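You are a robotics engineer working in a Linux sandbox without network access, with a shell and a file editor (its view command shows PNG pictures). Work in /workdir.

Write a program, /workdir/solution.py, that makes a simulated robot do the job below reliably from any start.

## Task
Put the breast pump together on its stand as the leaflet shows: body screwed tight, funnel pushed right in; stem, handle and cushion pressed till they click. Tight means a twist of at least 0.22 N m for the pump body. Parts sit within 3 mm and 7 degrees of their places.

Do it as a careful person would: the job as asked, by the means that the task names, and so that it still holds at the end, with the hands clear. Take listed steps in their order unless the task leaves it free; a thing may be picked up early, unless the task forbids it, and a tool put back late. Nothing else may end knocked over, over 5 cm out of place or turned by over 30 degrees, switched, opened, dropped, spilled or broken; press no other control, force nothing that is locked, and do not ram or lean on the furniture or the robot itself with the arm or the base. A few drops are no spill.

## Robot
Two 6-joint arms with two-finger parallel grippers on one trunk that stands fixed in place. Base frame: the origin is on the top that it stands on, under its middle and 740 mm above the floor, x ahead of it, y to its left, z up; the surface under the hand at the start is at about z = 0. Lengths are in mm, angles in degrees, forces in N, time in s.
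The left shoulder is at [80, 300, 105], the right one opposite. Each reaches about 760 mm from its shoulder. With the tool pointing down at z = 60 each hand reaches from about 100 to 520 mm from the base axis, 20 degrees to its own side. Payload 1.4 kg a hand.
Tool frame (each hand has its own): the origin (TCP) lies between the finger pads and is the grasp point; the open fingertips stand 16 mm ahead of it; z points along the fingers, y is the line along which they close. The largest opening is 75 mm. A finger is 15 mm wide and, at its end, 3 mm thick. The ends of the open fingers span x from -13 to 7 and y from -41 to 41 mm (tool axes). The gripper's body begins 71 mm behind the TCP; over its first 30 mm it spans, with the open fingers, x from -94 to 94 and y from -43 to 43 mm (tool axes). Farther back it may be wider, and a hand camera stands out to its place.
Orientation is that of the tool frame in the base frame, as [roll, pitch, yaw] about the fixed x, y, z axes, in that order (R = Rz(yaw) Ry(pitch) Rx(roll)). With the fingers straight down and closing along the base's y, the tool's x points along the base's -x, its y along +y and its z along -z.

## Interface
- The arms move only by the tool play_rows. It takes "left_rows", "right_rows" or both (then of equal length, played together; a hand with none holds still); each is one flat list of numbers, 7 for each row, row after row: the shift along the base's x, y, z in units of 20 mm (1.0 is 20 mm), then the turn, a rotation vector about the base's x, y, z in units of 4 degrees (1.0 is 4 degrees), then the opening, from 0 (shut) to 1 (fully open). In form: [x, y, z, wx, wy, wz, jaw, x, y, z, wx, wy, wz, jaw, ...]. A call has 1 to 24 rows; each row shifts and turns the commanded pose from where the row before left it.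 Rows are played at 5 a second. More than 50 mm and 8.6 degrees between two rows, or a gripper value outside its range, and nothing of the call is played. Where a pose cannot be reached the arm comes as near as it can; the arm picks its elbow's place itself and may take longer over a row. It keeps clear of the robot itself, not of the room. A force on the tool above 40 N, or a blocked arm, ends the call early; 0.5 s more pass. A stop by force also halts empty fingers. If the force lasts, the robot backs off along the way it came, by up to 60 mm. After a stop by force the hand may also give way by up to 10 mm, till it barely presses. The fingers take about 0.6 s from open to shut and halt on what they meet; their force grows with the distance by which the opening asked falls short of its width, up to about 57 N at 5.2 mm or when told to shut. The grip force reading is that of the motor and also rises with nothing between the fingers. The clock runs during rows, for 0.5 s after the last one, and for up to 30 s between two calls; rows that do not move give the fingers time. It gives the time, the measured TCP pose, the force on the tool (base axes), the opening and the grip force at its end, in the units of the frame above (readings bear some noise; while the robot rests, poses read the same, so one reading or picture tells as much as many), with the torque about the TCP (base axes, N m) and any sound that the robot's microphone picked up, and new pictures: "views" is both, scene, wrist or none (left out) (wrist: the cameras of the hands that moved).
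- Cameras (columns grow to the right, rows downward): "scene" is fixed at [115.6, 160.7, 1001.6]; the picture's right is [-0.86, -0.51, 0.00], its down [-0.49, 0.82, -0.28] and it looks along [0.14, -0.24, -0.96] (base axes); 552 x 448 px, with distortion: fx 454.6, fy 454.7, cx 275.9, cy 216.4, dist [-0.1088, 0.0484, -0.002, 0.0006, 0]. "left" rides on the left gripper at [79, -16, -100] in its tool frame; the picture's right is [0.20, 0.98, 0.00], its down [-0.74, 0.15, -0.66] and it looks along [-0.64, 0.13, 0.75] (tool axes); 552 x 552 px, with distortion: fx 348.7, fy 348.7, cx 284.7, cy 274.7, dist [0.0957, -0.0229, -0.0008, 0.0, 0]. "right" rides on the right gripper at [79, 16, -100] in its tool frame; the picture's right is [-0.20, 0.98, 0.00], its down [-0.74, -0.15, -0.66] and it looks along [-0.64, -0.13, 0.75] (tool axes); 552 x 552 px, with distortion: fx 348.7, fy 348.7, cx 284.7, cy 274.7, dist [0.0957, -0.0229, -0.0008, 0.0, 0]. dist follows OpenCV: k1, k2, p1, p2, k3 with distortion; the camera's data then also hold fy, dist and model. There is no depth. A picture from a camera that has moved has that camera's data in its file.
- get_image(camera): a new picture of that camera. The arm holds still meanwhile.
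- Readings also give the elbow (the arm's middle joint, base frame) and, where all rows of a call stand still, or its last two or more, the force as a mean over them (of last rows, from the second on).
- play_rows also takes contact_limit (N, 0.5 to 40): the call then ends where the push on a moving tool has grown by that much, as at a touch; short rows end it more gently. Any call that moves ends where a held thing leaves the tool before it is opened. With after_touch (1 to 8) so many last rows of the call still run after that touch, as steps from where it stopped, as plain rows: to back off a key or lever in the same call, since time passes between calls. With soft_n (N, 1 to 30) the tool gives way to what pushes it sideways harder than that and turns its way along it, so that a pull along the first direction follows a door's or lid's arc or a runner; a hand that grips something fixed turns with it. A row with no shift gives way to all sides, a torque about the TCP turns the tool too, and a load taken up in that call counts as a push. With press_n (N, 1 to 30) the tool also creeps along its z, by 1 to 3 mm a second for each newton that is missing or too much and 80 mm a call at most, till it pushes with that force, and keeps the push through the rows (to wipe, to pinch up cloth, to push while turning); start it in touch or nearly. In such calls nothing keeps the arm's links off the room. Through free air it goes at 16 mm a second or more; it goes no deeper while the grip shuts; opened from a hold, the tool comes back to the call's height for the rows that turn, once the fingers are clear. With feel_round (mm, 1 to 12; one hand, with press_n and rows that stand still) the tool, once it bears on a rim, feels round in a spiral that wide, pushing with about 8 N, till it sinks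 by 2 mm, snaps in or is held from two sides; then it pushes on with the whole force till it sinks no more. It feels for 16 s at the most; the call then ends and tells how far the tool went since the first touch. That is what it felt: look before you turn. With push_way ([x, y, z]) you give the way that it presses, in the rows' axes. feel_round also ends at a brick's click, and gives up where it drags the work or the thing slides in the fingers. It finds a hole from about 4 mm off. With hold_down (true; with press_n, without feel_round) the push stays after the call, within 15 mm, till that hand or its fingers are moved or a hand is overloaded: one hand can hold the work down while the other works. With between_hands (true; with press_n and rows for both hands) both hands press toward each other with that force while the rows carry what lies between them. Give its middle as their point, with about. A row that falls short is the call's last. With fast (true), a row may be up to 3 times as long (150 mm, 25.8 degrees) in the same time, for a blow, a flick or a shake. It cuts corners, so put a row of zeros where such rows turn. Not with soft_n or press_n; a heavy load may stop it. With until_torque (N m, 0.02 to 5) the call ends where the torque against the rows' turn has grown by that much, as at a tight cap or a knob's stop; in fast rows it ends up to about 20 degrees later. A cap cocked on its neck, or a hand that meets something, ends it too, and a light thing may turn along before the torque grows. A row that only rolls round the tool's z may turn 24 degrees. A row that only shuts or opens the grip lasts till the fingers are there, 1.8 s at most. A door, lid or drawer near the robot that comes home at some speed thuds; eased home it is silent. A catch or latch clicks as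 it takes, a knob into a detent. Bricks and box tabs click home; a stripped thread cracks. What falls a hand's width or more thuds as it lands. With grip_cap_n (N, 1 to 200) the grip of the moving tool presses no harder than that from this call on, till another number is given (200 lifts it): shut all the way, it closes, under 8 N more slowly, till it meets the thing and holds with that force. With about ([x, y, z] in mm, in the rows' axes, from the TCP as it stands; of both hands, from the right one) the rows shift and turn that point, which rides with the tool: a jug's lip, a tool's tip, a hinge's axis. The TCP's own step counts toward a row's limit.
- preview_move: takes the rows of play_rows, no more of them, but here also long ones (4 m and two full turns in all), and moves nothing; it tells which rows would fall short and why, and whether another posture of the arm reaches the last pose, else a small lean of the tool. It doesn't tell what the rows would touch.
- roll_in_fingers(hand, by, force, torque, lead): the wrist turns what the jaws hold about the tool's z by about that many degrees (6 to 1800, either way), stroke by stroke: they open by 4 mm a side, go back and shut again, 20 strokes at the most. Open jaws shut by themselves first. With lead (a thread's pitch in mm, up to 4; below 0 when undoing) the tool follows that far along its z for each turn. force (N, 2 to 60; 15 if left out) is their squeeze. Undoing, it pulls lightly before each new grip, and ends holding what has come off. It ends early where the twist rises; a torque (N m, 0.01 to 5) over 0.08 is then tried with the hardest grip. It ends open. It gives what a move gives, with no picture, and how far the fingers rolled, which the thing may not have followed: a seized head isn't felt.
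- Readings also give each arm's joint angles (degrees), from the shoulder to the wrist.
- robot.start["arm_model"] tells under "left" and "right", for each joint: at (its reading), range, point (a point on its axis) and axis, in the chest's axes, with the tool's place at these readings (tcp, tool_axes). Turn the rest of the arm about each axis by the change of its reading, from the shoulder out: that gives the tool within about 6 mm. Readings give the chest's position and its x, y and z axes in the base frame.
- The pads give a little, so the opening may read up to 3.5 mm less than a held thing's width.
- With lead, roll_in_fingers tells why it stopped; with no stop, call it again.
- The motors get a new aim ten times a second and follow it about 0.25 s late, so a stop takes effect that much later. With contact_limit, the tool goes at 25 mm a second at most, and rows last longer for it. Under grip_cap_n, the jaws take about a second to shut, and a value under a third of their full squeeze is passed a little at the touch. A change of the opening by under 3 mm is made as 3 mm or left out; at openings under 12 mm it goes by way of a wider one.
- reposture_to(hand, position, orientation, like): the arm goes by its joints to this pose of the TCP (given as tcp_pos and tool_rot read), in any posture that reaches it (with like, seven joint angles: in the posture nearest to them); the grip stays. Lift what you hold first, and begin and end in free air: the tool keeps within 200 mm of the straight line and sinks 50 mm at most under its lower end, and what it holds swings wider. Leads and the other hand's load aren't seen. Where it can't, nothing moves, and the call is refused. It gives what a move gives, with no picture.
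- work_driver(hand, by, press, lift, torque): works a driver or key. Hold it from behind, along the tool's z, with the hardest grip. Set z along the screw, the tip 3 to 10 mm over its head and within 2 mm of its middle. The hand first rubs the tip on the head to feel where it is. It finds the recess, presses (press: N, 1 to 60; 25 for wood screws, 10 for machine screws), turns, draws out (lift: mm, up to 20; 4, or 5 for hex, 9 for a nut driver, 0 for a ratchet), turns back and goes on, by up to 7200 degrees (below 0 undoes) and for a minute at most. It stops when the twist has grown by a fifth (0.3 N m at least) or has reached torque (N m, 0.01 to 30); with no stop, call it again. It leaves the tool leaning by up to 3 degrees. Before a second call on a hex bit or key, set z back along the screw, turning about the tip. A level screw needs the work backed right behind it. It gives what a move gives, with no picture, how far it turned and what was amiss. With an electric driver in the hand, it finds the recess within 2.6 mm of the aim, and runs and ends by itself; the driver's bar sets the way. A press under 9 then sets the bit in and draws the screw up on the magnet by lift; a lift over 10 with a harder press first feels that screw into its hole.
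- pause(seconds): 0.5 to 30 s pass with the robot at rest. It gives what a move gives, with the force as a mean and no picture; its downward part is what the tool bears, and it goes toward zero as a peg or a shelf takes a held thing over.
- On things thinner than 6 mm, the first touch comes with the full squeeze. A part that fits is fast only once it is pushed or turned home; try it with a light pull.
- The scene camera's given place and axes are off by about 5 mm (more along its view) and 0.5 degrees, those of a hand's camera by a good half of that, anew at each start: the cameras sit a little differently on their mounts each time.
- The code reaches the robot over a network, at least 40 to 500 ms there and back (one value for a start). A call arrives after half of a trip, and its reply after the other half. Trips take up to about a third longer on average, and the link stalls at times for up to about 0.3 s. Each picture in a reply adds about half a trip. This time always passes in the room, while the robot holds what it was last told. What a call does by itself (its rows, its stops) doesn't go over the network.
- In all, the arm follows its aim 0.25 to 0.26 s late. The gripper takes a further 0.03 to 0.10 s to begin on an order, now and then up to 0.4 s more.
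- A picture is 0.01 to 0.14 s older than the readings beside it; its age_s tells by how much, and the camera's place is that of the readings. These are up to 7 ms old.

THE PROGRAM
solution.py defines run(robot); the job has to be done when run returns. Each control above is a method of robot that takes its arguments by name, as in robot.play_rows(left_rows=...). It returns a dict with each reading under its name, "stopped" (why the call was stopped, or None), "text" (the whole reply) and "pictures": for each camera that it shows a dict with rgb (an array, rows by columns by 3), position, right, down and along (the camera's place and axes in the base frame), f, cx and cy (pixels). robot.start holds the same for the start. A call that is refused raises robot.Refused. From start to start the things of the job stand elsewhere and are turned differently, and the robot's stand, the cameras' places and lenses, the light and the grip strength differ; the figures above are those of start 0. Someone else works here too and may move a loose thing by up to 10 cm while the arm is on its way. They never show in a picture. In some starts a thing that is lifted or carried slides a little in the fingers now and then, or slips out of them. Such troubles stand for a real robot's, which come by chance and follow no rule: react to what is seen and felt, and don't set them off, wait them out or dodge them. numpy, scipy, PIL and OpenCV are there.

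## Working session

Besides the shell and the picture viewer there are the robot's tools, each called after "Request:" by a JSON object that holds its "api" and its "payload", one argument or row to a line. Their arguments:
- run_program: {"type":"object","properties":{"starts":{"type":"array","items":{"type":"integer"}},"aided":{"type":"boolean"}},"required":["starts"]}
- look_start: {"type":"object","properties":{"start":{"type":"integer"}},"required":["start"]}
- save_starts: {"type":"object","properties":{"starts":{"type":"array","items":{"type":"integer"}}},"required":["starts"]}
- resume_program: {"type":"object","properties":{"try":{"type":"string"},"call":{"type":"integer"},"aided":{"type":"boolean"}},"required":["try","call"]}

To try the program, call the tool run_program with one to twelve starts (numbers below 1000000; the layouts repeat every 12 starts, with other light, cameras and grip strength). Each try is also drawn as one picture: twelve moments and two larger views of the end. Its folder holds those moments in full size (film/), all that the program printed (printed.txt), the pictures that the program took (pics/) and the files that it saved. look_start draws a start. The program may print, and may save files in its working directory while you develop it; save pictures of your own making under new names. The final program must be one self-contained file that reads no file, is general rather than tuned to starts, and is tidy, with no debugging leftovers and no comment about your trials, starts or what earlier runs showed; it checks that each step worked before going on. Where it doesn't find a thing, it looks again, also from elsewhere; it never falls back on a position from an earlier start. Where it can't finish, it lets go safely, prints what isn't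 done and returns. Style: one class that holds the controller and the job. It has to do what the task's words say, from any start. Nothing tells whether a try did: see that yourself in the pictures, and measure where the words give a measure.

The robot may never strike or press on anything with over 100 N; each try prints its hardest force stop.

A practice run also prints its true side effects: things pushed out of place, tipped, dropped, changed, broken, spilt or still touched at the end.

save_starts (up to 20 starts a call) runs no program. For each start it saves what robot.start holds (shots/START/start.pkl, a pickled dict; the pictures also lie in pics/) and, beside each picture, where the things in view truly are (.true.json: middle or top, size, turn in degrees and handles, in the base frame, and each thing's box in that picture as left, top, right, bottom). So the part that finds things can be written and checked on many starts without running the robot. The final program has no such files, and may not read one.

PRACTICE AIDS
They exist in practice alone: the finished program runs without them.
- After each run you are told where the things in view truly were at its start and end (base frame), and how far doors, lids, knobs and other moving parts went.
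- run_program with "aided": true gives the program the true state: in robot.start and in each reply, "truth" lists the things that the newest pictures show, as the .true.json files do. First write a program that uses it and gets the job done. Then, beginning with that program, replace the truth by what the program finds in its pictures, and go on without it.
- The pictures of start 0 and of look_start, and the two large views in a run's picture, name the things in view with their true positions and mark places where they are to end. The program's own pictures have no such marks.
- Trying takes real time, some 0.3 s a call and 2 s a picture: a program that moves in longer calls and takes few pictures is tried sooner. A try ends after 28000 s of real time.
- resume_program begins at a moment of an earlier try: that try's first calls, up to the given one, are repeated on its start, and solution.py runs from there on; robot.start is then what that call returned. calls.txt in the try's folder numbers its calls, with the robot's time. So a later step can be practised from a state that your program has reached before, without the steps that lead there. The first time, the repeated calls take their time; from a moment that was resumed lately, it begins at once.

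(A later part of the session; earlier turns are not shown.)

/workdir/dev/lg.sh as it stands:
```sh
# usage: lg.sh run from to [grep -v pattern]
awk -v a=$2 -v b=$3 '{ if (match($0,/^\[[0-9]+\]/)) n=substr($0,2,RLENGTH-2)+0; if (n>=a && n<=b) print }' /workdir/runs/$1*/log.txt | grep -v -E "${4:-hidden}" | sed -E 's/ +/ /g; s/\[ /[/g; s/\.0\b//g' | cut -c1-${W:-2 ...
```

```bash
cd /workdir; cat src/e_core.py
```

```text
# ---------------------------------------------------------------- the job

FIXED = union(lathe([(0, 0), (48, 0), (48, 80), (28, 110), (28, 700), (0, 700)], 8),
              *[moved(shape, shift(place * (1, 1, 0))) for place in SHOULDER.values()
                for shape in (box(-38, 38, 102, 0, 22), lathe([(0, 0), (45, 0), (45, 105), (0, 105)], 8))])
DRIFT = scatter((0.2, 0.2, 0.2, 0.5, 0.5, 0.5))
ROOM = 12.0
PAD_GIVE = 0.8
UNSEEN_HEIGHT = 115.0
BLOCKING_FORCE = 15.0


class Trouble(Exception):
    """A step did not go as planned."""


class PumpJob:
    """Keeps the estimate of the scene, moves the arms and works through the leaflet's steps."""

    def __init__(self, robot):
        self.robot = robot
        self.random = np.random.default_rng(0)
        self.nodes, self.arms, self.heard = {}, {}, ''
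        self.seated, self.clicked, self.screwed, self.holder = [], False, 0.0, None
        self.met, self.ruled_out, self.shunned, self.table_colours = set(), [], [], defaultdict(list)
        self.cov = np.diag(np.tile([0.6, 0.6, 0.6, 3, 3, 3, 15, 15, 15], 2) ** 2)
        for k, hand in enumerate(SIDE):
            arm = self.arms[hand] = Record(at=slice(9 * k, 9 * k + 9), error=np.zeros(9), trim=np.zeros(6), opening=FULL_GAP,
                                           held=None)
            self.read_arm(hand, robot.start)
            arm.aim = arm.q
            self.put(hand, None, EYE, DRIFT)
            self.put(hand + ' camera', hand, camera_mount(hand), scatter((0.25, 0.25, 0.25, 3, 3, 3)))
        scene = robot.start['pictures']['scene']
        turned = Rotation.from_matrix(np.array([scene['right'], scene['down'], scene['along']]).T).as_rotvec(degrees=True)
        self.put('scene camera', None, to_pose(np.r_[turned, scene['position']]), scatter((0.5, 0.5, 0.5, 5, 5, 10)))
        for name in SHAPES:
            self.put(name, None, EYE, ON_TRAY)
            self.nodes[name].known = False
        for tray, load in TRAYS.items():
            for name, spot in load.items():
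                self.put(name, tray, shift(spot), ON_TRAY)
        for hand, arm in self.arms.items():
            self.observe(hand, None, chain(hand, arm.q)[-1], np.diag([0, 0, 0, 1, 1, 1]) / 4.0 ** 2)

    # ------------------------------------------------------------ the estimate
    # Each hand, camera and thing is a node with a pose in its parent's frame. The filter's state holds
    # the errors of these poses and, for each arm, the errors of its joint readings and of its base.

    def put(self, name, parent, local, spread):
        """Starts a node anew, with nothing known of it but this pose and covariance."""
        if name not in self.nodes:
            self.nodes[name] = Record(at=slice(len(self.cov), len(self.cov) + 6))
            self.cov = np.pad(self.cov, (0, 6))
        node = self.nodes[name]
        node.parent, node.local, node.known = parent, local, True
        self.cov[node.at] = self.cov[:, node.at] = 0
        self.cov[node.at, node.at] = spread

    def loosen(self, name, spread):
        at = self.nodes[name].at
        self.cov[at, at] += spread

    def things(self):
        return [name for name in SHAPES if all(self.nodes[n].known for n in self.lineage(name))]

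    def frames(self, hand, q):
        error = self.arms[hand].error
        return shift(error[6:]) @ chain(hand, q + error[:6])

    def solve(self, hand, T):
        """The joint readings at which the tool truly has these poses."""
        error = self.arms[hand].error
        return joint_angles(hand, shift(-error[6:]) @ T @ inv(self.nodes[hand].local)) - error[:6]

    def locate(self, name):
        """A node's pose in the base frame, and how that turns and shifts with the filter's state."""
        if name is None:
            return EYE, np.zeros((6, len(self.cov)))
        node = self.nodes[name]
        T, J = self.locate(node.parent)
        if name in SIDE:
            arm = self.arms[name]
            links = self.frames(name, arm.q)
            T, J[:, arm.at] = links[-1], np.c_[joint_axes(name, links), np.eye(6)[:, 3:]]
        T = T @ node.local
        J[:, node.at] = adjoint(T)
        return T, J

    def where(self, name):
        return self.locate(name)[0]

    def relative(self, name, reference):
        (T, J), (base, J_base) = self.locate(name), self.locate(reference)
        return inv(base) @ T, adjoint(inv(T)) @ (J - J_base)

    def observe(self, name, reference, seen, information):
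        """Takes in that a node was seen at this pose in the frame of another."""
        T, J = self.relative(name, reference)
        gain = self.cov @ J.T @ np.linalg.solve(np.eye(6) + information @ J @ self.cov @ J.T, information)
        change = gain @ to_vector(inv(T) @ seen)
        self.cov -= gain @ (J @ self.cov)
        self.cov = (self.cov + self.cov.T) / 2
        for arm in self.arms.values():
            arm.error = arm.error + change[arm.at]
        for node in self.nodes.values():
            node.local = node.local @ to_pose(change[node.at])

    def attach(self, name, parent):
        """From now on the node moves with this parent."""
        node, A = self.nodes[name], np.eye(len(self.cov))
        node.local, A[node.at] = self.relative(name, parent)
        node.parent, self.cov = parent, A @ self.cov @ A.T

    def lineage(self, name):
        return [] if name is None else [name] + self.lineage(self.nodes[name].parent)

    def riding_on(self, name):
        return [thing for thing in self.things() if name in self.lineage(thing)]

    # ------------------------------------------------------------ the arms

    def read_arm(self, hand, reply):
        arm = self.arms[hand]
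        turned = Rotation.from_euler('xyz', reply[hand + '_tool_rot'], degrees=True).as_rotvec(degrees=True)
        arm.q = joint_angles(hand, to_pose(np.r_[turned, reply[hand + '_tcp_pos']]))
        arm.gap, arm.force = reply[hand + '_finger_gap'], np.array(reply[hand + '_ft_force'])
        arm.torque = np.array(reply[hand + '_wrist_torque'])

    def call(self, control, **arguments):
        reply = getattr(self.robot, control)(**arguments)
        self.heard += str(reply.get('heard', ''))
        self.clicked |= 'snap' in str(reply.get('heard', ''))
        for hand, arm in self.arms.items() if control != 'get_image' else ():
            before = arm.q
            self.read_arm(hand, reply)
            node, kept = self.nodes[hand], np.exp(-np.abs(arm.q - before).max() / 50)
            node.local = to_pose(kept * to_vector(node.local))
            self.cov[node.at] *= kept
            self.cov[:, node.at] *= kept
            self.loosen(hand, (1 - kept ** 2) * DRIFT)
        return reply

    def play(self, paths, **options):
        """Plays a list of joint angles for each given hand, then a row at rest; tells whether they ran through."""
        ways, rows = {}, {}
        for hand, path in paths.items():
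            q = [self.arms[hand].aim, *np.clip(path, JOINT_LOW, JOINT_HIGH)]
            ways[hand] = np.concatenate([q[:1]] + [self.joint_steps(hand, a, b, 40, 7.5) for a, b in zip(q, q[1:])])
        count = max(len(q) for q in ways.values())
        for hand, q in ways.items():
            arm, T = self.arms[hand], chain(hand, q[np.minimum(np.arange(count + 1), len(q) - 1)])[:, -1]
            rows[hand] = np.c_[np.diff(T[:, :3, 3], axis=0) / 20, to_vector(T[1:] @ inv(T[:-1]))[:, :3] / 4,
                               np.full(count, arm.opening / FULL_GAP)]
            arm.aim = q[-1]
        for k in range(0, count, 24):
            reply = self.call('play_rows', **{hand + '_rows': r[k:k + 24].ravel().tolist() for hand, r in rows.items()}, **options)
            if reply['stopped'] or any('out of reach' in key for key in reply):
                for hand in paths:
                    self.arms[hand].aim = self.arms[hand].q
                slip = re.search(r'row (\d+).*held thing left', str(reply['stopped']))
                if slip:
                    # A soft part that gives in the grip is reported in the same way as one that is lost.
                    for hand in paths:
                        self.check_held(hand)
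                    return self.play({hand: q[min(k + int(slip[1]), len(q) - 1):] for hand, q in ways.items()}, **options)
                for hand in paths:
                    self.arms[hand].trim = np.zeros(6)
                return False
        return True

    def check_held(self, hand):
        arm = self.arms[hand]
        if arm.held and arm.gap < 0.35 * arm.width:
            self.lose(arm.held)

    def lose(self, name):
        """Gives up the place of a part that has got away."""
        for arm in self.arms.values():
            arm.held = None if arm.held == name else arm.held
        self.attach(name, None)
        self.nodes[name].known = False
        self.met.add(name)
        self.clicked = False
        raise Trouble(f'the {name} has got away')

    def joint_steps(self, hand, a, b, step, angle):
        """Joint angles from a, which is left out, to b, so close that the tool moves by no more than step and angle."""
        T = chain(hand, np.linspace(a, b, 9))[:, -1]
        x = to_vector(inv(T[:-1]) @ T[1:])
        n = int(np.ceil(8 * max(norm(x[:, 3:], axis=1).max() / step, norm(x[:, :3], axis=1).max() / angle, 0.1)))
        return np.linspace(a, b, n + 1)[1:]

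    def follow(self, hand, poses, **options):
        """Takes the tool through these true poses."""
        arm, q = self.arms[hand], self.solve(hand, np.array(poses))
        if leeway(q).min() < -8:
            raise Trouble(f'the {hand} arm cannot reach that far')
        return self.play({hand: q + arm.trim}, **options)

    def move(self, hand, T, step=12.0, **options):
        return self.follow(hand, between(self.where(hand), T, step, step / 2.5), **options)

    def retreat(self, hand, way):
        """Draws an empty hand away, more along its fingers where the arm does not reach that far."""
        T = self.where(hand)
        poses = shift(np.linspace(way, -norm(way) * T[:3, 2], 4)) @ T
        self.move(hand, poses[leeway(self.solve(hand, poses)).clip(max=3).argmax()], 8)

    def settle(self, hand, T, tolerance=0.5):
        """Makes up for the joints' give and friction until the tool is at T."""
        arm = self.arms[hand]
        for allowed in np.linspace(tolerance, tolerance + 0.8, 7):
            miss = to_vector(inv(self.where(hand)) @ T)
            if norm(miss[3:]) < allowed and norm(miss[:3]) < 1.5 * allowed:
                return
            if norm(miss[3:]) > 2.5 and norm(arm.force) > BLOCKING_FORCE:
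                self.shunned.append(T)
                raise Trouble(f'the {hand} hand has met something')
            arm.trim = np.clip(0.4 * arm.trim + 0.6 * (arm.aim - arm.q), -2, 2)
            self.follow(hand, [T])

    def set_opening(self, hand, opening, **options):
        self.arms[hand].opening = opening
        self.play({hand: [self.arms[hand].aim] * 3}, **options)

    # ------------------------------------------------------------ keeping clear

    def balls(self, hand, q, gap):
        """Centres, for each set of joint angles, and radii of the balls that fill an arm."""
        links = self.frames(hand, q)
        groups = [(links[..., k, :, :], np.array(balls, float)) for k, balls in LINK_BALLS.items()]
        groups.append((links[..., 6, :, :] @ self.nodes[hand].local, hand_balls(hand, gap)))
        return np.concatenate([apply(T, balls[:, :3]) for T, balls in groups], -2), np.concatenate([b[:, 3] for _, b in groups])

    def solids(self, names, view_from=EYE):
        poses = {name: view_from @ self.where(name) for name in names}
        return [(poses[name] @ frame, solid) for name in names for frame, solid in SHAPES[name].solids]

    def clearance(self, hand, q, gap=None, ignore=(), laden=False, alone=False):
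        """The least room round an arm at each set of joint angles; laden counts what it holds, alone leaves out the other arm."""
        arm, other = self.arms[hand], self.arms[OTHER[hand]]
        centres, radii = self.balls(hand, q, arm.gap if gap is None else gap)
        own = norm(centres[:, :6] - centres[:, -4, None], axis=2).min(1) - radii[0] - radii[-4]
        carried = self.riding_on(hand)
        if laden and carried:
            load = np.concatenate([apply(self.relative(name, hand)[0], SKINS[name]) for name in carried])
            centres = np.concatenate([centres, apply(self.frames(hand, q)[:, -1] @ self.nodes[hand].local, load)], 1)
            radii = np.r_[radii, np.ones(len(load))]
        centres, radii = centres[:, 2:], radii[2:]
        points = centres.reshape(-1, 3)
        obstacles = self.solids([name for name in self.things() if name not in carried and name not in ignore])
        unmapped = UNSEEN_HEIGHT * any(not self.nodes[tray].known for tray in TRAYS)
        room = np.minimum(distance(obstacles + FIXED.solids, points), points[:, 2] - unmapped)
        if not alone:
            theirs, sizes = self.balls(OTHER[hand], other.q, other.gap)
            coarse = (sizes > 10) | (np.arange(len(sizes)) % 5 == 0)
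            near = np.flatnonzero((np.abs(points - theirs.mean(0)) < np.abs(theirs - theirs.mean(0)).max(0) + 110).all(1))
            room[near] = np.minimum(room[near], (cdist(points[near], theirs[coarse]) - sizes[coarse] - 10).min(1))
        return np.minimum(own, (room.reshape(len(q), -1) - radii).min(1))

    def route(self, hand, goal):
        """Joint angles to pass through on a free way to the goal."""
        start = self.arms[hand].q
        ends = np.array([start, goal])
        tight, tips = self.clearance(hand, ends, laden=True) - 1, chain(hand, ends)[:, -1, :3, 3]

        def free(*corners):
            for a, b in zip(corners, corners[1:]):
                q = self.joint_steps(hand, a, b, 10, 4)
                wanted = (tight + 0.1 * cdist(chain(hand, q)[:, -1, :3, 3], tips)).min(1).clip(max=ROOM)
                if (leeway(q) < min(leeway(ends).min(), 2)).any() or (self.clearance(hand, q, laden=True) < wanted).any():
                    return False
            return True

        def shortened(way):
            for k in range(len(way) - 2, 0, -1):
                if free(way[k - 1], way[k + 1]):
                    del way[k]
            return way[1:]

        if free(start, goal):
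            return [goal]
        trees = [[start]], [[goal]]
        for attempt in range(400):
            ours, theirs = trees[attempt % 2], trees[1 - attempt % 2]
            way = ours[0 if attempt < 8 else self.random.integers(len(ours))]
            if attempt < 8:
                q = way[-1] + np.array([0, -1, 0, 0.3, 0, 0]) * 7 * (1 + attempt // 2)
            else:
                q = way[-1] + self.random.normal(size=(6, 6)) * self.random.uniform(4, 30)
                q = np.clip(q, JOINT_LOW + 4, JOINT_HIGH - 4)
                q = q[self.clearance(hand, q, laden=True).argmax()]
            q = np.clip(q, JOINT_LOW + 4, JOINT_HIGH - 4)
            if free(way[-1], q):
                ours.append(way + [q])
                for rest in sorted(theirs, key=lambda w: norm(w[-1] - q))[:2]:
                    if free(q, rest[-1]):
                        return shortened((ours[-1] + rest[::-1])[::1 - attempt % 2 * 2])
        raise Trouble(f'no free way for the {hand} arm')

    def travel(self, hand, T):
        """Takes the tool to T on a way that keeps clear of everything known."""
        arm, goal = self.arms[hand], self.solve(hand, T)
        if leeway(goal) < -1:
            raise Trouble(f'the {hand} arm cannot reach that far')
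        corners, path = [arm.aim] + self.route(hand, goal), []
        for a, b in zip(corners, corners[1:]):
            path += [*self.joint_steps(hand, a, b, 30, 7), b]
        arm.trim = np.zeros(6)
        if not self.play({hand: path}):
            raise Trouble(f'the {hand} arm was stopped on its way')

    def rest(self, hand, clear_of=None):
        """Folds an arm up, turned aside where the other hand has to work near it."""
        poses = shift(SHOULDER[hand]) @ rz(SIDE[hand] * np.array([15, 50, 85])) @ shift((177, 0, 125)) @ aimed(0, 25)
        T = poses[0 if clear_of is None else norm((poses[:, :3, 3] - clear_of)[:, :2], axis=1).clip(max=230).argmax()]
        if np.abs(self.arms[hand].q - self.solve(hand, T)).max() > 5:
            self.travel(hand, T)

    # ------------------------------------------------------------ measuring

    def picture(self, camera):
        view = make_view(self.call('get_image', camera=camera)['pictures'][camera])
        view.camera = camera + ' camera'
        table = apply(inv(self.where(view.camera)), TABLE[np.abs(TABLE[:, 1]) < 450])
        if in_picture(view, table).any():
            self.table_colours[view.camera].append(table_colour(view, table[in_picture(view, table)]))
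        return view

    def cover(self, view, name):
        """What may hide a thing, in the camera's frame."""
        W = inv(self.where(view.camera))
        balls = [self.balls(hand, arm.q, arm.gap) for hand, arm in self.arms.items()]
        balls = np.concatenate([np.c_[apply(W, centres), radii + 0.8] for centres, radii in balls])
        return Record(balls=balls[(balls[:, 2] > 0) & (norm(balls[:, :3], axis=1) > balls[:, 3] + 15)],
                      solids=self.solids([thing for thing in self.things() if thing != name], W))

    def calibrate_mount(self, hand, picture):
        """Finds how a hand's camera sits from where the fingers show in its picture."""
        view, shape, bare = make_view(picture), jaws(self.arms[hand].gap), Record(balls=np.zeros((0, 4)), solids=[])
        C, J = self.relative(hand, hand + ' camera')
        fits = [refine(view, shape, C @ shift(offset), C, J @ self.cov @ J.T, bare, (14, 10, 8, 6, 4, 3, 2, 1.5))
                for offset in np.r_[np.zeros((1, 3)), 4 * np.eye(3), -4 * np.eye(3)]]
        fit = max(fits, key=lambda f: f.quality)
        if fit.quality > 0.4:
            self.observe(hand, hand + ' camera', fit.pose, softened(fit.information, scatter((0.1, 0.1, 0.1, 0.3, 0.3, 0.3))))

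    def shape(self, name):
        """A thing's shape as it is now: a soft part is squashed between the fingers."""
        for hand, arm in self.arms.items():
            if arm.held == name and PARTS[name].squeeze < 200:
                across, S = self.relative(hand, name)[0][:3, 1], EYE.copy()
                S[:3, :3] -= np.outer(across, across) * np.clip(1 - (arm.gap + PAD_GIVE) / arm.width, 0, 0.5)
                return moved(SHAPES[name], S)
        return SHAPES[name]

    def fit(self, view, name):
        """The best fit of a thing near where it is expected, or None where too little of it would show."""
        shape, cover = self.shape(name), self.cover(view, name)
        C, J = self.relative(name, view.camera)
        spread = J @ self.cov @ J.T
        line = outline(view, shape, C, cover, step=4)
        if line.shown < 0.3 or line.weight.sum() < 8:
            return None
        motion = edge_motion(view, line, C)
        blur = np.sqrt(np.percentile((motion @ spread * motion).sum(1), 90))
        poses = [C] + [T for _, T in (slide(view, shape, C, 3 * blur + 3, cover) if blur > 1.5 else ())]
        for variance, axis in zip(*map(np.transpose, np.linalg.eigh(spread[:2, :2]))):
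            if variance > 7 ** 2:
                poses += [C @ to_pose(k * spread[:, :2] @ axis / np.sqrt(variance)) for k in (-2.6, -1.3, 1.3, 2.6)]
        firmness = np.linalg.inv(spread + scatter((0.5,) * 6))
        fits = [refine(view, shape, T, C, 4 * spread + scatter((1.5, 1.5, 1.5, 1, 1, 1)), cover) for T in poses]
        for fit in fits:
            miss = to_vector(inv(C) @ fit.pose)
            fit.surprise = miss @ firmness @ miss
        return max(fits, key=lambda f: f.quality * min(1, f.shown / line.shown + 0.2) - 0.002 * min(f.surprise, 50))

    def take_in(self, view, name, fit):
        sight = inv(fit.pose)[:3, 3] - SKINS[name].mean(0)
        noise = scatter((0.4, 0.4, 0.4, 0.25, 0.25, 0.25), shift(SKINS[name].mean(0)))
        noise[3:, 3:] += np.outer(sight, sight) * (0.2 / np.ptp(SKINS[name], axis=0).mean() + 0.008) ** 2
        self.observe(name, view.camera, fit.pose, softened(fit.information, noise / fit.shown))

    def unsettle(self, name):
        """Allows for a thing having been moved, having settled or having slid in the fingers."""
        parent = self.nodes[name].parent
        if parent in SIDE:
            self.loosen(name, scatter((2, 10, 2, 4, 1, 4), self.relative(parent, name)[0]))
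        elif name in self.seated:
            self.loosen(name, scatter((3, 3, 0, 0.5, 0.5, 0.5) if name in ('bottle', 'funnel') else (1, 1, 4, 0.5, 0.5, 1)))
        elif name in PARTS and parent == PARTS[name].on:
            self.loosen(name, scatter((6, 6, 4, 3, 3, 3)))
        elif name in SHAPES:
            T = self.where(name)
            self.loosen(name, scatter((1, 1, 8, 12, 12, 0.5), inv(T) @ shift(T[:3, 3])))

    def measure(self, view, name):
        """Updates a thing from a picture: True where it was seen, False where it is missing, None where it is hidden."""
        fit, before = self.fit(view, name), self.cov.copy()
        if fit is None:
            return None
        if fit.quality < SURE_FIT or fit.surprise > 25:
            lineage = [thing for thing in self.lineage(name) if thing in SHAPES]
            for things in filter(None, (lineage[:1], lineage[1:])):
                for thing in things:
                    self.unsettle(thing)
                wider = self.fit(view, name)
                if wider and wider.surprise < 25 and wider.quality > max(SURE_FIT, fit.quality + (0.1 if fit.surprise < 25 else -0.03)):
                    fit = wider
                    break
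            else:
                self.cov = before
        if fit.quality < GOOD_FIT:
            return False
        self.take_in(view, name, fit)
        return True

    def look(self, camera, *names):
        view = self.picture(camera)
        return [self.measure(view, name) for name in names]
```

```bash
cd /workdir; cat src/f_search.py; sed -n 1,110p src/a_geometry.py
```

```text
    # ------------------------------------------------------------ finding things

    def bare(self, view, sought):
        """Which pixels show neither an arm nor another known thing that stands up from the table."""
        W, mask = inv(self.where(view.camera)), np.ones(view.image.shape[:2], np.uint8)
        balls = self.cover(view, None).balls
        for (x, y), ball in zip(project(view, balls[:, :3]), balls):
            if norm(ball[:2]) < 1.3 * ball[2]:
                cv2.circle(mask, (int(x), int(y)), int(view.focal[0] * ball[3] / ball[2]), 0, -1)
        for name in self.things():
            points = apply(W @ self.where(name), SKINS[name])
            if name not in (sought, *TRAYS) and points[:, 2].max() > 20:
                cv2.fillConvexPoly(mask, cv2.convexHull(project(view, points[points[:, 2] > 20]).astype(np.int32)), 0)
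        return mask.astype(np.float32)

    def merit(self, view, name, fit):
        """How well a fit explains the picture, by its edges and by the colour inside them."""
        if fit.shown < 0.35:
            return 0.0
        pixels, covered = silhouette(view, SHAPES[name], fit.pose, SKINS[name])
        load = self.solids([thing for thing in self.riding_on(name) if thing != name], fit.pose @ inv(self.where(name)))
        free = sample(view.bare, pixels) * ~hidden(load, np.zeros(3), 3000 * rays(view, pixels))
        match = sample(likeness(view, name), pixels)
        inside, outside = (match[k] @ free[k] / max(free[k].sum(), 1) for k in (covered, ~covered))
        return fit.quality * min(1, inside / 0.6) * min(1, 1.2 - outside * (name in TINTS)) * min(1, 0.6 + 0.5 * fit.shown)

    def try_pose(self, view, name, parent, local, spread):
        """Fits a thing that is supposed to be at this pose."""
        plan = self.imagined()
        plan.put(name, parent, local, spread)
        C, J = plan.relative(name, view.camera)
        reaches = (8, *REACHES) if np.ptp(SKINS[name]) > 200 else REACHES
        fit = refine(view, SHAPES[name], C, C, 4 * J @ plan.cov @ J.T + scatter((1,) * 6), plan.cover(view, name), reaches)
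        fit.merit, fit.guess = plan.merit(view, name, fit), (parent, local, spread)
        return fit

    def floor(self, point):
        """The tray under a point, if there is one, and the height of what a thing would rest on there."""
        for name in TRAYS:
            if name in self.things() and (np.abs(apply(inv(self.where(name)), point)[:2]) < (97, 107)).all():
                return name, TRAY_FLOOR
        return None, 0.0

    def guesses(self, view, name, attitude):
        """Poses at which a thing in this attitude may stand, by its colour and then by its outline."""
        camera, middle, found = self.where(view.camera), apply(attitude.pose, SKINS[name].mean(0)), []
        W, cover, radius = inv(camera), self.cover(view, name), 0.3 * np.sort(np.ptp(SKINS[name], axis=0))[1]
        places = (FAR_SIDE if name == 'leaflet' else TABLE) + UP * middle[2]
        for place in coloured_spots(view, name, W, places, radius):
            span = (radius + 10) * view.focal[0] / apply(W, place)[2]
            for T in shift(place) @ rz(attitude.yaws) @ shift(-middle) @ attitude.pose:
                for score, C in slide(view, SHAPES[name], W @ T, span, cover, depths=(1.0,), keep=1):
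                    ray = apply(camera @ C, SKINS[name].mean(0)) - camera[:3, 3]
                    spot = camera[:3, 3] + ray * (middle[2] - camera[2, 3]) / ray[2]
                    found.append((score, shift(spot - place + UP * (name in PARTS) * self.floor(spot)[1]) @ T))
        poses = []
        for _, T in sorted(found, key=lambda guess: -guess[0]):
            if len(poses) < 12 and sum(norm((T - other)[:3, 3]) < radius for other in poses) < 4:
                poses.append(T)
        return poses

    def turned_by_load(self, view, name, fit):
        """The fit of a tray, turned so that what belongs on it shows in its place; None if that isn't plain."""
        load, options = [part for part in PARTS if self.nodes[part].parent == name and self.nodes[part].known], []
        parent, local, spread = fit.guess
        for angle in range(0, 360, 90):
            turned = self.try_pose(view, name, parent, local @ rz(angle), spread)
            if turned.merit > 0.7 * fit.merit:
                plan = self.imagined()
                plan.accept(view, name, turned)
                merits = [plan.try_pose(view, part, name, self.nodes[part].local, ON_TRAY).merit for part in load]
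                same = name in self.met and angle_between((local @ rz(angle))[:3, 0], self.nodes[name].local[:3, 0]) < 45
                options.append((sum(max(merit - 0.3, 0) for merit in merits) + 0.5 * same * (turned.merit > 0.4), turned))
        options.sort(key=lambda option: -option[0])
        return options[0][1] if options and options[0][0] > 0.2 + sum(option[0] for option in options[1:2]) else None

    def accept(self, view, name, fit):
        self.put(name, *fit.guess)
        self.take_in(view, name, fit)
        tray = self.floor(self.where(name)[:3, 3])[0]
        if name in PARTS and tray:
            self.attach(name, tray)

    def candidates(self, view, name):
        """Lists of fits for a thing, the likelier ones first."""
        node = self.nodes[name]
        fits = [self.try_pose(view, name, node.parent, node.local, ON_TRAY)] if name in self.met else []
        yield [fit for fit in fits if fit.merit > 0.62]
        for attitudes in ATTITUDES[name]:
            for attitude in attitudes:
                for T in self.guesses(view, name, attitude):
                    T = T @ rz(heading(node.local[:3, 0]) * (name == 'stand'))
                    fits.append(self.try_pose(view, name, None, T, scatter(attitude.spread, inv(T) @ shift(T[:3, 3]))))
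                    fits[-1].merit *= attitude.odds
            yield fits
            fits = []

    def find(self, view, name, least_merit):
        """The fit of a thing anywhere in a picture, but for the places that a closer look has ruled out; None if there is none."""
        white_balance(view, np.median(self.table_colours[view.camera], 0))
        view.bare = self.bare(view, name)
        barred = [point for thing, point in self.ruled_out if thing == name and view.camera == 'scene camera']
        for fits in self.candidates(view, name):
            for fit in sorted(fits, key=lambda f: -f.merit):
                point = apply(self.where(view.camera) @ fit.pose, SKINS[name].mean(0))
                if fit.merit > least_merit and all(norm(point - other) > 25 for other in barred):
                    barred.append(point)
                    fit = self.turned_by_load(view, name, fit) if name in TRAYS else fit
                    if fit:
                        return fit
        return None

    def examine(self, hand, name):
        """Takes a close look at a loose part; one that was found from afar may turn out to rest in another attitude."""
        if self.go_to_see(hand, self.middle(name), 200):
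            view = self.picture(hand)
            fit = self.find(view, name, 0.42) if name in self.met else None
            if fit and norm(apply(self.where(view.camera) @ fit.pose, SKINS[name].mean(0)) - self.middle(name)) < 30:
                self.accept(view, name, fit)
            elif self.measure(view, name) is False:
                self.miss(name)

    def missing(self):
        return [name for name in ('leaflet', 'blue tray', 'grey tray', 'stand', *PARTS) if not self.nodes[name].known]

    def search(self, view):
        for name in ('stand', *TRAYS):
            if name in self.things():
                self.measure(view, name)
        for name in self.missing():
            placed = all(self.nodes[thing].known for thing in self.lineage(name)[1:])
            fit = self.find(view, name, LEAST_MERIT.get(name, 0.48)) if placed else None
            if fit:
                self.accept(view, name, fit)
                self.met.add(name)

    def survey(self):
        """Searches for what is missing from one place after another."""
        last_seen = [self.middle(name) * (1, 1, 0) for name in self.missing() if name in self.met]
        for point in [*last_seen[:2], *LOOKOUTS]:
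            if not self.missing():
                break
            for hand in sorted(SIDE, key=lambda h: norm(SHOULDER[h] - point) + 200 * bool(self.arms[h].held)):
                self.rest(OTHER[hand], point)
                if self.go_to_see(hand, point, 340):
                    for camera in (hand, 'scene'):
                        if self.missing():
                            self.search(self.picture(camera))
                    break
        lacking = [name for name in self.missing() if name != 'leaflet']
        if lacking:
            raise Trouble(f'the {lacking[0]} is nowhere to be seen')

    def miss(self, name):
        """Gives up the place of a thing that does not show there, and of what it stands on."""
        things = [thing for thing in self.lineage(name) if thing in SHAPES]
        self.ruled_out += [(name, self.middle(name))] * (name not in self.seated)
        self.met.update(things)
        for thing in things:
            self.nodes[thing].known = thing in self.seated
        raise Trouble(f'the {name} is not where it was')

    def glance(self):
        """Checks with the fixed camera that nothing big has been moved, and searches for whatever is missing."""
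        view = self.picture('scene')
        for name in ('stand', *TRAYS):
            fit = self.fit(view, name) if name in self.things() else None
            if fit and fit.shown > 0.5 and fit.quality < 0.33:
                self.nodes[name].known = False
        if set(self.missing()) - {'leaflet'}:
            self.search(view)
            self.survey()

"""Puts a manual breast pump together on its stand, with two arms and three cameras.

The outlines of simple part models are fitted to the pictures. One Kalman filter turns these fits
into the places of the parts and the true places of the hands, and every move is planned from it.
Lengths are in mm, angles in degrees, poses are 4 x 4 matrices.
"""
import re
from collections import defaultdict
from contextlib import suppress
from copy import copy, deepcopy
from functools import partial
from itertools import product
from types import SimpleNamespace as Record

import cv2
import numpy as np
from numpy.linalg import norm
from scipy.spatial import ConvexHull
from scipy.spatial.distance import cdist
from scipy.spatial.transform import Rotation

# ---------------------------------------------------------------- poses

EYE = np.eye(4)
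UP = np.array([0.0, 0.0, 1.0])


def turn(axis, angle):
    a = np.radians(np.asarray(angle, float))
    T = np.tile(EYE, a.shape + (1, 1))
    i, j = (axis + 1) % 3, (axis + 2) % 3
    T[..., i, i] = T[..., j, j] = np.cos(a)
    T[..., j, i], T[..., i, j] = np.sin(a), -np.sin(a)
    return T


def rx(angle):
    return turn(0, angle)


def ry(angle):
    return turn(1, angle)


def rz(angle):
    return turn(2, angle)


def shift(p):
    p = np.asarray(p, float)
    T = np.tile(EYE, p.shape[:-1] + (1, 1))
    T[..., :3, 3] = p
    return T


def rise(height):
    return shift(np.multiply.outer(height, UP))


def inv(T):
    U = shift(-np.einsum('...ji,...j->...i', T[..., :3, :3], T[..., :3, 3]))
    U[..., :3, :3] = T[..., :3, :3].swapaxes(-1, -2)
    return U


def apply(T, points):
    points = np.asarray(points, float)
    moved_points = points @ T[..., :3, :3].swapaxes(-1, -2)
    return moved_points + (T[..., :3, 3] if points.ndim == 1 else T[..., None, :3, 3])


def unit(v):
    return v / (norm(v, axis=-1, keepdims=True) + 1e-12)


def wrap(angle):
    return (angle + 180.0) % 360.0 - 180.0


def heading(v):
    return np.degrees(np.arctan2(v[..., 1], v[..., 0]))


def angle_between(a, b):
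    return np.degrees(np.arccos(np.clip((unit(a) * unit(b)).sum(-1), -1, 1)))


def to_pose(x):
    """The pose given by a rotation vector and a shift."""
    x = np.asarray(x, float)
    T = shift(x[..., 3:])
    T[..., :3, :3] = Rotation.from_rotvec(x[..., :3], degrees=True).as_matrix()
    return T


def to_vector(T):
    return np.concatenate([Rotation.from_matrix(T[..., :3, :3]).as_rotvec(degrees=True), T[..., :3, 3]], -1)


def adjoint(T):
    """Carries a small turn and shift from the frame T into the frame that T is given in."""
    R = T[:3, :3]
    return np.block([[R, np.zeros((3, 3))], [np.radians(np.cross(T[:3, 3], R.T).T), R]])


def scatter(spread, about=EYE):
    """Covariance of a turn and shift that have these deviations in the frame about."""
    A = adjoint(about) * np.asarray(spread, float)
    return A @ A.T
```

```bash
cd /workdir; W=200 sh dev/lg.sh 052_start68 328 346; echo; W=200 sh dev/lg.sh 052_start73 244 258; echo; W=200 sh dev/lg.sh 052_start79 43 112
```

```text
[328] TRUE stand [305, -34, 12] t0 y101 | bottle [305, -34, 53] t0 y-152 | body [299, -42, 136] t0 y55 | diaphragm [305, -34, 182] t0 y113 | stem [305, -34, 201] t0 y-42 |
[328] CHECKPOINT mount stem cpu 42
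[329] scene stand q0.62 s0.41 sur0 [0. -0. -0. 0.4 0.8 -0. ] d1054 r0.1 e[-2.4 -1.4 0.6] t0
[329] scene grey tray q0.66 s0.52 sur1 [0.3 -0.2 -0.1 0.6 0.7 -0.9] d1080 r0.9 e[-1.7 -1.6 -0.8] t0
[329] scene blue tray q0.60 s0.34 sur0 [0. 0.1 0.5 -0.4 0.2 -0.7] d1147 r0.6 e[-3.3 -3.3 -0.3] t0
[332] right handle q0.60 s0.91 sur2 [-0.6 0.5 2.1 -2.6 0. -1.2] d197 r1.3 e[-3.8 -3.8 -0.3] t0
[332] GRASP handle right cost 1.6 lean 28 
[334] right handle q0.68 s0.87 sur7 [-1.5 -0. -1. -1.2 0.6 -0.9] d176 r-0.4 e[-2.9 -1.2 -1.1] t0
[336] right handle q0.70 s0.90 sur3 [-0.8 -0.7 -0.2 -0.4 0.1 0.3] d157 r-0.6 e[-2.4 -1.1 -2.1] t0
[340] gap 48.8
[342] right handle q0.61 s0.91 sur1 [-0.7 -1.2 -0.1 0.4 0. 0.7] d155 r-0.1 e[-1.3 -2. -2.8] t0
[343] ! play_rows stopped in row 4 (right hand): the held thing left the tool; the commanded pose is now the measured one ['stopped in row 4 (right hand): the held thing left the tool; the commanded p
[343] TROUBLE the handle has got away [('mount', 1897), ('put_in', 1860), ('insert', 1575), ('travel', 1046), ('play', 900), ('check_held', 910), ('lose', 920)]
[345] scene stand q0.67 s0.61 sur0 [0. -0. -0. 0.4 0.7 0.1] d1053 r-0.1 e[-2.2 -1.2 0.7] t0
[345] scene grey tray q0.65 s1.00 sur1 [0.4 -0.3 -0.2 0.7 0.3 -0.7] d1079 r0.6 e[-1.7 -1.5 -0.7] t0
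[345] scene blue tray q0.58 s0.99 sur0 [0.3 0.2 -0. -0.2 0.1 -0.5] d1146 r0.4 e[-1.7 -2.4 -1. ] t0
[345] scene stand q0.67 s0.61 sur0 [0. -0. -0. 0.4 0.7 0.1] d1053 r-0.1 e[-2.2 -1.2 0.7] t0
[345] scene grey tray q0.65 s1.00 sur1 [0.4 -0.3 -0.2 0.7 0.3 -0.6] d1079 r0.5 e[-1.8 -1.5 -0.7] t0
[345] scene blue tray q0.58 s0.99 sur0 [0.3 0.1 -0. -0.2 0. -0.2] d1147 r0.1 e[-1.7 -2.3 -1. ] t0
[345] find scene handle 0.00/0.00

[244] left body q0.68 s0.98 sur2 [-0.3 0.2 -0.1 0.3 -0.7 0.3] d146 r-0.1 e[-0.3 -4. 0.2] t1
[246] gap 48.3
[252] STROKE left -1 twist 0.39 at 4
[257] ! play_rows None ['right hand out of reach, approached as far as the arm can: row 13 (row 13: joint 4 at its end (1 is at the shoulder); short by 17 mm and 5 degrees)']
[257] TROUBLE the right arm was stopped on its way [('screw', 1791), ('straighten', 1801), ('inspect', 1371), ('go_to_see', 1366), ('travel', 1047)]
[257] TROUBLE no free way for the right arm [('withdraw', 1921), ('rest', 1054), ('travel', 1042), ('route', 1035)]
[258] scene stand q0.73 s0.65 sur0 [-0. -0.1 -0. -0.3 1.2 0.1] d1034 r-0.4 e[-0.5 -3.7 0.6] t0
[258] scene grey tray q0.58 s0.98 sur2 [0.5 -0. -0.3 0.6 -0.3 2.3] d1039 r-2.4 e[-3.7 -4.4 -1.2] t0
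[258] scene blue tray q0.60 s0.95 sur1 [0.2 -0.8 0.2 -0.3 0. 0.8] d1138 r-0.8 
[258] GRASP bottle right cost 1.2 lean 60 

[43] TRUE stand [265, 183, 12] t0 y89 | bottle [265, 182, 53] t0 y-139 |
[43] CHECKPOINT mount bottle cpu 15
[44] scene stand q0.84 s0.41 sur0 [0. -0.1 -0. -0.1 -0.3 0. ] d1094 r-0.2 e[-0.7 -0.1 -0.1] t0
[44] scene grey tray q0.76 s0.52 sur0 [0. -0.3 0.1 -0.7 0.2 -0.6] d1287 r0.9 e[-1. 0.5 -0.3] t0
[44] scene blue tray q0.55 s0.47 sur3 [0.4 -0.2 -0. 0.2 3.6 0.2] d880 r1.5 e[-8.2 0.5 0. ] t0
[48] find left valve 0.67/0.00
[48] FOUND valve left 0.67 [239.1 286.9 -0.1] true [240, 286, 19] z[0, 37] t0 y160 err [-0.9 0.9 -0.6] t0.1 y-0
[48] GRASP valve left cost 0.9 lean 7 
[50] left valve q0.04 s1.00 sur0 [0.1 -0.1 0. 0. -0.2 -0.2] d177 r0.1 e[-66.9 -12.1 5.4] t71
[50] left valve q0.27 s1.00 sur13 [-0.1 0.2 0. 43.8 3. 0.4] d177 r26 e[-66.9 -12.1 5.4] t71
[50] TROUBLE the valve is not where it was [('mount', 1897), ('put_in', 1858), ('pick', 1473), ('take_up', 1450), ('grasp', 1434), ('miss', 1319)]
[50] gap 60.1
[53] scene blue tray q0.57 s0.44 sur1 [0.1 -0.7 0.1 -0.4 0.7 -2. ] d880 r2 e[-7.4 1.4 0. ] t0
[53] scene blue tray q0.57 s0.44 sur1 [0.1 -0.7 0.1 -0.4 0.7 -2. ] d880 r2 e[-7.4 1.4 0. ] t0
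[53] find scene valve 0.00/0.40
[57] right stand q0.70 s0.71 sur4 [0.3 0.1 -0.1 -1.5 -1.6 1.5] d276 r-2.6 e[0.3 0.8 0.2] t0
[57] right grey tray q0.59 s0.91 sur2 [-0.5 0.2 0.7 -0.6 -1.1 -0.2] d460 r0.4 e[0.2 1.7 -0.1] t0
[57] find right valve 0.61/0.00
[57] FOUND valve right 0.61 [324.4 311.8 3.2] true [306, 299, 13] z[-11, 38] t71 y173 err [2.9 5.6 -2.7] t67.4 y-149
[61] find left valve 0.67/0.00
[61] FOUND valve left 0.67 [323.7 307.2 3.5] true [306, 299, 13] z[-11, 38] t71 y173 err [1.8 1.2 -3.3] t70.4 y-149
[61] GRASP valve left cost 3.6 lean 21 
[63] left valve q0.78 s1.00 sur6 [0. -0.7 1.4 -1.8 -1.1 -0.7] d156 r0.8 e[1.8 1.2 -3.3] t71
[66] left valve q0.66 s0.86 sur4 [-0.1 -0.6 0.2 -0.2 0.3 -2.2] d150 r2.2 e[0.4 1.4 -1.3] t71
[68] gap 11.2
[70] left valve q0.62 s0.68 sur2 [-0.5 0.7 -2.8 -1.3 -0.5 -1. ] d149 r1.3 e[0.4 0.8 -2.1] t71
[73] left stand q0.60 s0.62 sur2 [-0.4 0.7 0.1 -0.2 0.4 -0.4] d277 r0.4 e[0.5 0.8 -0. ] t0
[73] left bottle q0.67 s0.55 sur2 [-0.4 -0.6 0.1 0.9 0.1 -0.6] d229 r0.6 e[0.8 1.1 -0. ] t0
[73] left valve q0.66 s0.69 sur2 [-0.3 -2. -0.7 1.4 -0.1 0.1] d149 r-0.2 e[1.4 -0.6 -0.8] t5
[75] right bottle q0.57 s0.71 sur1 [-0.3 -0.1 0. 0.8 -0.9 1. ] d222 r-0 e[1. 1. -0.2] t0
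[75] right valve q0.47 s0.78 sur1 [-0.2 -1.1 0.1 0.7 0. 0.1] d212 r0.1 e[1.6 -0.6 -0.6] t5
[75] right valve q0.58 s0.79 sur0 [0.5 -4.4 0.1 1.9 0.6 0.2] d212 r0.4 e[1.6 -0.6 -0.6] t5
[79] left stand q0.60 s0.65 sur1 [-0.3 0.6 0. 0.2 -0.3 -0.2] d263 r0.2 e[0.4 0.8 0. ] t0
[79] left bottle q0.71 s0.58 sur3 [-0.2 -0.6 0.1 1.1 0.2 -0.4] d216 r0.5 e[0.8 1. -0. ] t0
[79] left valve q0.76 s0.69 sur2 [0.1 -0. -1.6 0. -0. -1.6] d149 r1.5 e[1.8 -0.5 -0.4] t1
[80] right bottle q0.57 s0.71 sur0 [-0.2 -0. -0. -0.1 -0.2 -0. ] d222 r0.1 e[0.8 0.9 -0. ] t0
[80] right valve q0.64 s0.83 sur0 [0.1 -0.5 0.2 0.2 -0. -0.1] d211 r-0 e[2. -0.5 -0.5] t1
[85] left stand q0.49 s0.61 sur1 [0.4 0.1 0. -0.4 0.1 -0.9] d251 r0.9 e[0.5 0.7 -0. ] t0
[85] left bottle q0.71 s0.49 sur1 [-0. -0.4 0.1 -0.5 -0.1 -0.3] d204 r0.1 e[0.7 1. -0. ] t0
[85] left valve q0.76 s0.69 sur1 [0.1 -0.1 -0.9 -0.2 -0.1 -1.1] d149 r1.1 e[2.7 0.7 -1.2] t0
[86] right bottle q0.58 s0.66 sur1 [-0.1 0.5 0. 0.3 -0. -0.1] d223 r-0.3 e[1.2 1.5 -0.1] t0
[86] right valve q0.46 s0.80 sur0 [-0.1 -0. -0. -0.4 -0.1 -0.1] d211 r-0.1 e[2.7 0.6 -1.2] t0
[86] right valve q0.48 s0.75 sur0 [0. 0.4 0. -0.9 -0.1 -0. ] d211 r-0.2 e[2.7 0.6 -1.2] t0
[86] in valve 16 [0.9 15.5 0.1] F [0.6 -1.6 0.4] gap 11.2
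[87] in valve 0 [1.8 10. 0.7] F [0.5 -1.7 1.8] gap 11.2
[93] left stand q0.61 s0.65 sur3 [-0.5 0.7 -0. 0.5 0.3 -0.1] d264 r-0 e[0.4 0.9 -0. ] t0
[93] left bottle q0.71 s0.59 sur1 [-0.1 -0.2 -0. 0.9 -0. -0.2] d217 r0.3 e[1.3 1.5 -0.1] t0
[93] left valve q0.75 s0.69 sur1 [0.1 -0.2 -0.6 -0.1 -0. -0.8] d149 r0.9 e[1.8 0.4 -0.4] t1
[94] right bottle q0.57 s0.71 sur0 [-0. 0.2 0. 0.1 -0.4 0.1] d222 r0.2 e[1. 1.2 -0.1] t0
[94] right valve q0.67 s0.83 sur0 [0.1 -0.1 0. -0.1 0. 0.2] d211 r-0 e[1.7 0.4 -0.5] t1
[99] left stand q0.55 s0.62 sur4 [-0.8 -0.6 0. -0.6 -0.3 -0.8] d252 r0.9 e[0.6 1.1 -0. ] t0
[99] left bottle q0.70 s0.51 sur1 [-0. -0.2 0.1 -0.6 0.3 -0.1] d206 r-0.1 e[0.4 1.1 -0.1] t0
[99] left valve q0.74 s0.69 sur1 [0.1 -0.2 -0.5 -0. -0. -0.6] d149 r0.6 e[2.4 0.4 -0.2] t0
[100] right bottle q0.57 s0.67 sur1 [0.2 0.4 -0. -0.1 -0.1 0.1] d222 r0.1 e[1. 1.2 -0.2] t0
[100] right valve q0.49 s0.75 sur0 [0.4 -0.1 -0.1 -0.2 -0. 0.1] d212 r-0.2 e[2.3 0.3 -0.2] t0
[100] in valve 16 [0.7 16.6 0.5] F [1.6 -1.1 0.8] gap 11.2
[101] in valve 0 [1.6 10.8 0.7] F [1. -1.9 3.2] gap 11.2
[111] left stand q0.61 s0.65 sur2 [-0.6 0.6 0. 0.5 -0.2 -0. ] d273 r-0 e[0.2 1. -0. ] t0
[111] left bottle q0.70 s0.63 sur1 [-0. -0.1 0. 0.9 -0.1 -0. ] d225 r0.2 e[1.1 1.2 -0.2] t0
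[111] left valve q0.72 s0.69 sur1 [0.1 -0.2 -0.2 -0. -0. -0.6] d149 r0.6 e[2. 0. -0.4] t0
[112] right bottle q0.55 s0.71 sur1 [-0.1 0. -0.1 -0. -0.6 0.2] d222 r0.4 e[0.7 0.9 -0.1] t0
[112] right valve q0.52 s0.81 sur0 [-0. 0.1 0. 0.1 -0. 0. ] d211 r-0 e[1.9 0.1 -0.4] t0
```

```bash
cd /workdir; ls runs/052_start79/pics | sed -n 14,34p | tr '\n' ' '; echo; cat dev/mp.py; cat dev/fits.py; cat dev/cl.py; sed -n 110,233p src/a_geometry.py
```

```text
014_left.png 017_left.json 017_left.png 020_left.json 020_left.png 030_left.json 030_left.png 033_left.json 033_left.png 037_right.json 037_right.png 041_left.json 041_left.png 042_right.json 042_right.png 046_left.json 046_left.png 047_right.json 047_right.png 052_left.json 052_left.png 
import sys,glob,cv2,numpy as np
# mp.py RUN n1 n2 ...  (numbers of the pics files); wrist pictures are shown upright
run=glob.glob(f'/workdir/runs/{sys.argv[1]}*')[0]; ims=[]
for n in sys.argv[2:]:
    f=glob.glob(f'{run}/pics/{int(n):03d}_*.png')[0]; im=cv2.imread(f)
    if 'scene' not in f: im=im[::-1,::-1]
    im=cv2.copyMakeBorder(np.ascontiguousarray(im),0,552-im.shape[0],0,0,0); cv2.putText(im,f.split('/')[-1],(5,15),0,.5,(0,255,255)); ims.append(im)
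while len(ims)%3 and len(ims)>3: ims.append(ims[0]*0)
cv2.imwrite('/workdir/pics/m.png',np.vstack([np.hstack(ims[k:k+3]) for k in range(0,len(ims),3)]))
import sys,glob,cv2; sys.path.insert(0,'/workdir/dev')
from harness import tile
run=glob.glob(f'/workdir/runs/{sys.argv[1]}*')[0]; lo,hi=int(sys.argv[2]),int(sys.argv[3]); names=sys.argv[4:]
fs=[f for f in sorted(glob.glob(run+'/fits/*.png')) if lo<=int(f.split('/')[-1].split('_')[0])<=hi and (not names or any(n in f.split('/')[-1] for n in names))]
tile([cv2.imread(f)[...,::-1] for f in fs[:24]],'/workdir/pics/m.png',1500); print(len(fs))
import sys,pickle,glob
sys.path.insert(0,'/workdir/dev')
import numpy as np
np.set_printoptions(precision=1,suppress=True,linewidth=200)
run=glob.glob(f'/workdir/runs/{sys.argv[1]}*')[0]; C=pickle.load(open(run+'/calls.pkl','rb'))
import re
first=int(re.match(r'\[(\d+)\]',open(run+'/log.txt').readline()).group(1))
off=int(sys.argv[5]) if len(sys.argv)>5 else 0
h=sys.argv[4]
for n in range(int(sys.argv[2]),int(sys.argv[3])+1):
    c,a,L=C[n-off]
    if c=='get_image': print(n,'img',a['camera']); continue
    r=np.array(a.get(h+'_rows',[0]*7)).reshape(-1,7)
    print(n,len(r),'cmd',r[:,:3].sum(0)*20,f'jaw{r[-1,6]*75:.0f}','pos',np.array(L[h+'_tcp_pos']),'F',np.array(L[h+'_ft_force']),'gap',L[h+'_finger_gap'],L[h+'_finger_force'],(L['stopped'] or '')[:60],L.get('heard',''))


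def between(A, B, step, angle):
    """Poses on the straight way from A, which is left out, to B."""
    x = to_vector(inv(A) @ B)
    n = int(max(1, np.ceil(norm(x[3:]) / step), np.ceil(norm(x[:3]) / angle)))
    return A @ to_pose(np.arange(1, n + 1)[:, None] / n * x)


def spun(T, angle, axis_frame):
    """T turned about the z axis of another frame."""
    return axis_frame @ rz(angle) @ inv(axis_frame) @ T


# ---------------------------------------------------------------- arms

SIDE = {'left': 1.0, 'right': -1.0}
OTHER = {'left': 'right', 'right': 'left'}
SHOULDER = {hand: np.array([60.0, 300.0 * side, 105.0]) for hand, side in SIDE.items()}
JOINT_LOW = np.array([-100.0, -60.0, 25.0, -88.0, 2.0, -118.0])
JOINT_HIGH = np.array([100.0, 118.0, 175.0, 88.0, 178.0, 118.0])
STIFFNESS = np.radians([360.0, 360.0, 360.0, 19.0, 19.0, 19.0])  # N m per degree
FULL_GAP = 75.0


def chain(hand, q):
    """Frames of the six links and the tool."""
    s, q = SIDE[hand], np.moveaxis(q, -1, 0)
    steps = (shift(SHOULDER[hand]) @ rz(-s * q[0]), shift((20, 0, 0)) @ ry(q[1]), rise(264) @ ry(q[2] - 90),
             shift((245, 0, 60)) @ ry(q[3]), shift((74, 0, 0)) @ rz(s * (q[4] - 90)), rx(-s * q[5]),
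             shift((166.3, 0, -44)) @ ry(90))
    frames = [steps[0]]
    for step in steps[1:]:
        frames.append(frames[-1] @ step)
    return np.stack(frames, -3)


def joint_axes(hand, links):
    """The turn and shift that a degree of each joint gives, as columns."""
    s = SIDE[hand]
    axes = np.stack([sign * links[..., k, :3, axis]
                     for k, (axis, sign) in enumerate(zip((2, 1, 1, 1, 2, 0), (-s, 1, 1, 1, s, -s)))], -2)
    return np.concatenate([axes, np.radians(np.cross(links[..., :6, :3, 3], axes))], -1).swapaxes(-1, -2)


def joint_give(hand, q, force):
    """How far beyond q the soft joints have to aim for the fingertips to exert this force."""
    links = chain(hand, q)
    moment = np.cross(apply(links[..., 6, :, :], 8 * UP), force)
    load = np.concatenate([moment, np.degrees(force) + 0 * moment], -1) / 1000
    return np.einsum('...i,...ij->...j', load, joint_axes(hand, links)) / STIFFNESS


def joint_angles(hand, T):
    """Joint angles that give these tool poses; NaN where they are too far away."""
    s = SIDE[hand]
    wrist = apply(T, (-44, 0, -166.3)) - SHOULDER[hand]
    yaw = heading(wrist)
    M = rz(-yaw) @ T @ ry(-90)
    pitch = np.arctan2(-M[..., 2, 0], M[..., 0, 0])
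    swing = np.degrees(np.arcsin(np.clip(M[..., 1, 0], -1, 1)))
    N = rz(-swing) @ ry(-np.degrees(pitch)) @ M
    roll = np.degrees(np.arctan2(N[..., 2, 1], N[..., 1, 1]))
    u = norm(wrist[..., :2], axis=-1) - 20 - 74 * np.cos(pitch)
    v = wrist[..., 2] + 74 * np.sin(pitch)
    upper, fore = 264.0, np.hypot(245, 60)
    cosine = (u * u + v * v - upper ** 2 - fore ** 2) / (2 * upper * fore)
    bend = np.arccos(np.where(np.abs(cosine) < 1, cosine, np.nan))
    lift = np.degrees(np.arctan2(u, v) - np.arctan2(fore * np.sin(bend), upper + fore * np.cos(bend)))
    elbow = np.degrees(bend + np.arctan2(60, 245))
    return np.stack([-s * yaw, lift, elbow, np.degrees(pitch) - lift - elbow + 90, 90 + s * swing, -s * roll], -1)


def leeway(q):
    """Degrees that are left before the nearest joint limit."""
    return np.nan_to_num(np.minimum(q - JOINT_LOW, JOINT_HIGH - q).min(-1), nan=-99.0)


def aimed(azimuth, tilt):
    """The tool, leaning from straight down toward an azimuth, with its fingers closing level."""
    return rz(azimuth) @ ry(180 - np.asarray(tilt, float))


def camera_mount(hand):
    s = SIDE[hand]
    axes = np.array([[0.2033 * s, 0.9791, -0.0012 * s], [-0.7393, 0.1528 * s, -0.6558], [-0.6419, 0.1342 * s, 0.7549]])
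    return to_pose(np.r_[Rotation.from_matrix(axes.T).as_rotvec(degrees=True), 78.5, -16.4 * s, -99.55])


# Sections of a finger: place along the tool's z, front and back along its x, thickness.
FINGER = np.array([(-50, 6.25, -60, 21.1), (-11.3, 6.3, -30, 6.5), (6.5, 6.1, -14.5, 4.22), (15.5, 6.4, -4.1, 2.76)])


def pad_flare(z):
    return 0.042 * (16 - z) - 0.15


def finger_balls():
    balls = []
    for z in (14.2, 11, 7.5, 4, 0, -4, -8, -12, -17, -23, -30, -39, -50, -60):
        front, back, thick = (np.interp(z, FINGER[:, 0], FINGER[:, k]) for k in (1, 2, 3))
        r = thick / 2
        for x in np.linspace(front - r, back + r, int((front - back - thick) / max(1.5 * r, 3.5)) + 2):
            balls.append((x, pad_flare(z) + r, z, r))
    heel = [(-52, 11, -38, 9), (-62, 11, -47, 10), (-74, 11, -55, 10.5), (-87, 11, -60, 10), (0, 20, -57, 8)]
    return np.array(balls + heel)


FINGER_BALLS = finger_balls()
PALM_BALLS = np.array([(x, y, -82, 22) for x in (-70, -42, -14) for y in (-26, 0, 26)] + [(-44, 0, -115, 36)]
                      + [(-85, y, -70, 10.5) for y in np.linspace(-36, 36, 7)])
CAMERA_BALLS = np.array([(83, 17, -105, 21), (60, 12, -113, 12), (38, 8, -116, 12), (14, 4, -118, 13)], float)
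LINK_BALLS = {1: [(0, 0, z, 45) for z in np.linspace(0, 264, 6)],
              2: [(10, 0, 35, 48)] + [(x, 0, 60, 38) for x in np.linspace(50, 245, 6)],
              3: [(37, 0, 0, 38), (74, 0, 45, 38)],
              4: [(0, 0, 0, 38)]}


def hand_balls(hand, gap):
    """Balls (x, y, z, radius) that fill the hand, in the tool's frame; the camera's come last."""
    finger = FINGER_BALLS + (0, gap / 2, 0, 0)
    return np.r_[finger, finger * (1, -1, 1, 1), PALM_BALLS, CAMERA_BALLS * (1, -SIDE[hand], 1, 1)]
```

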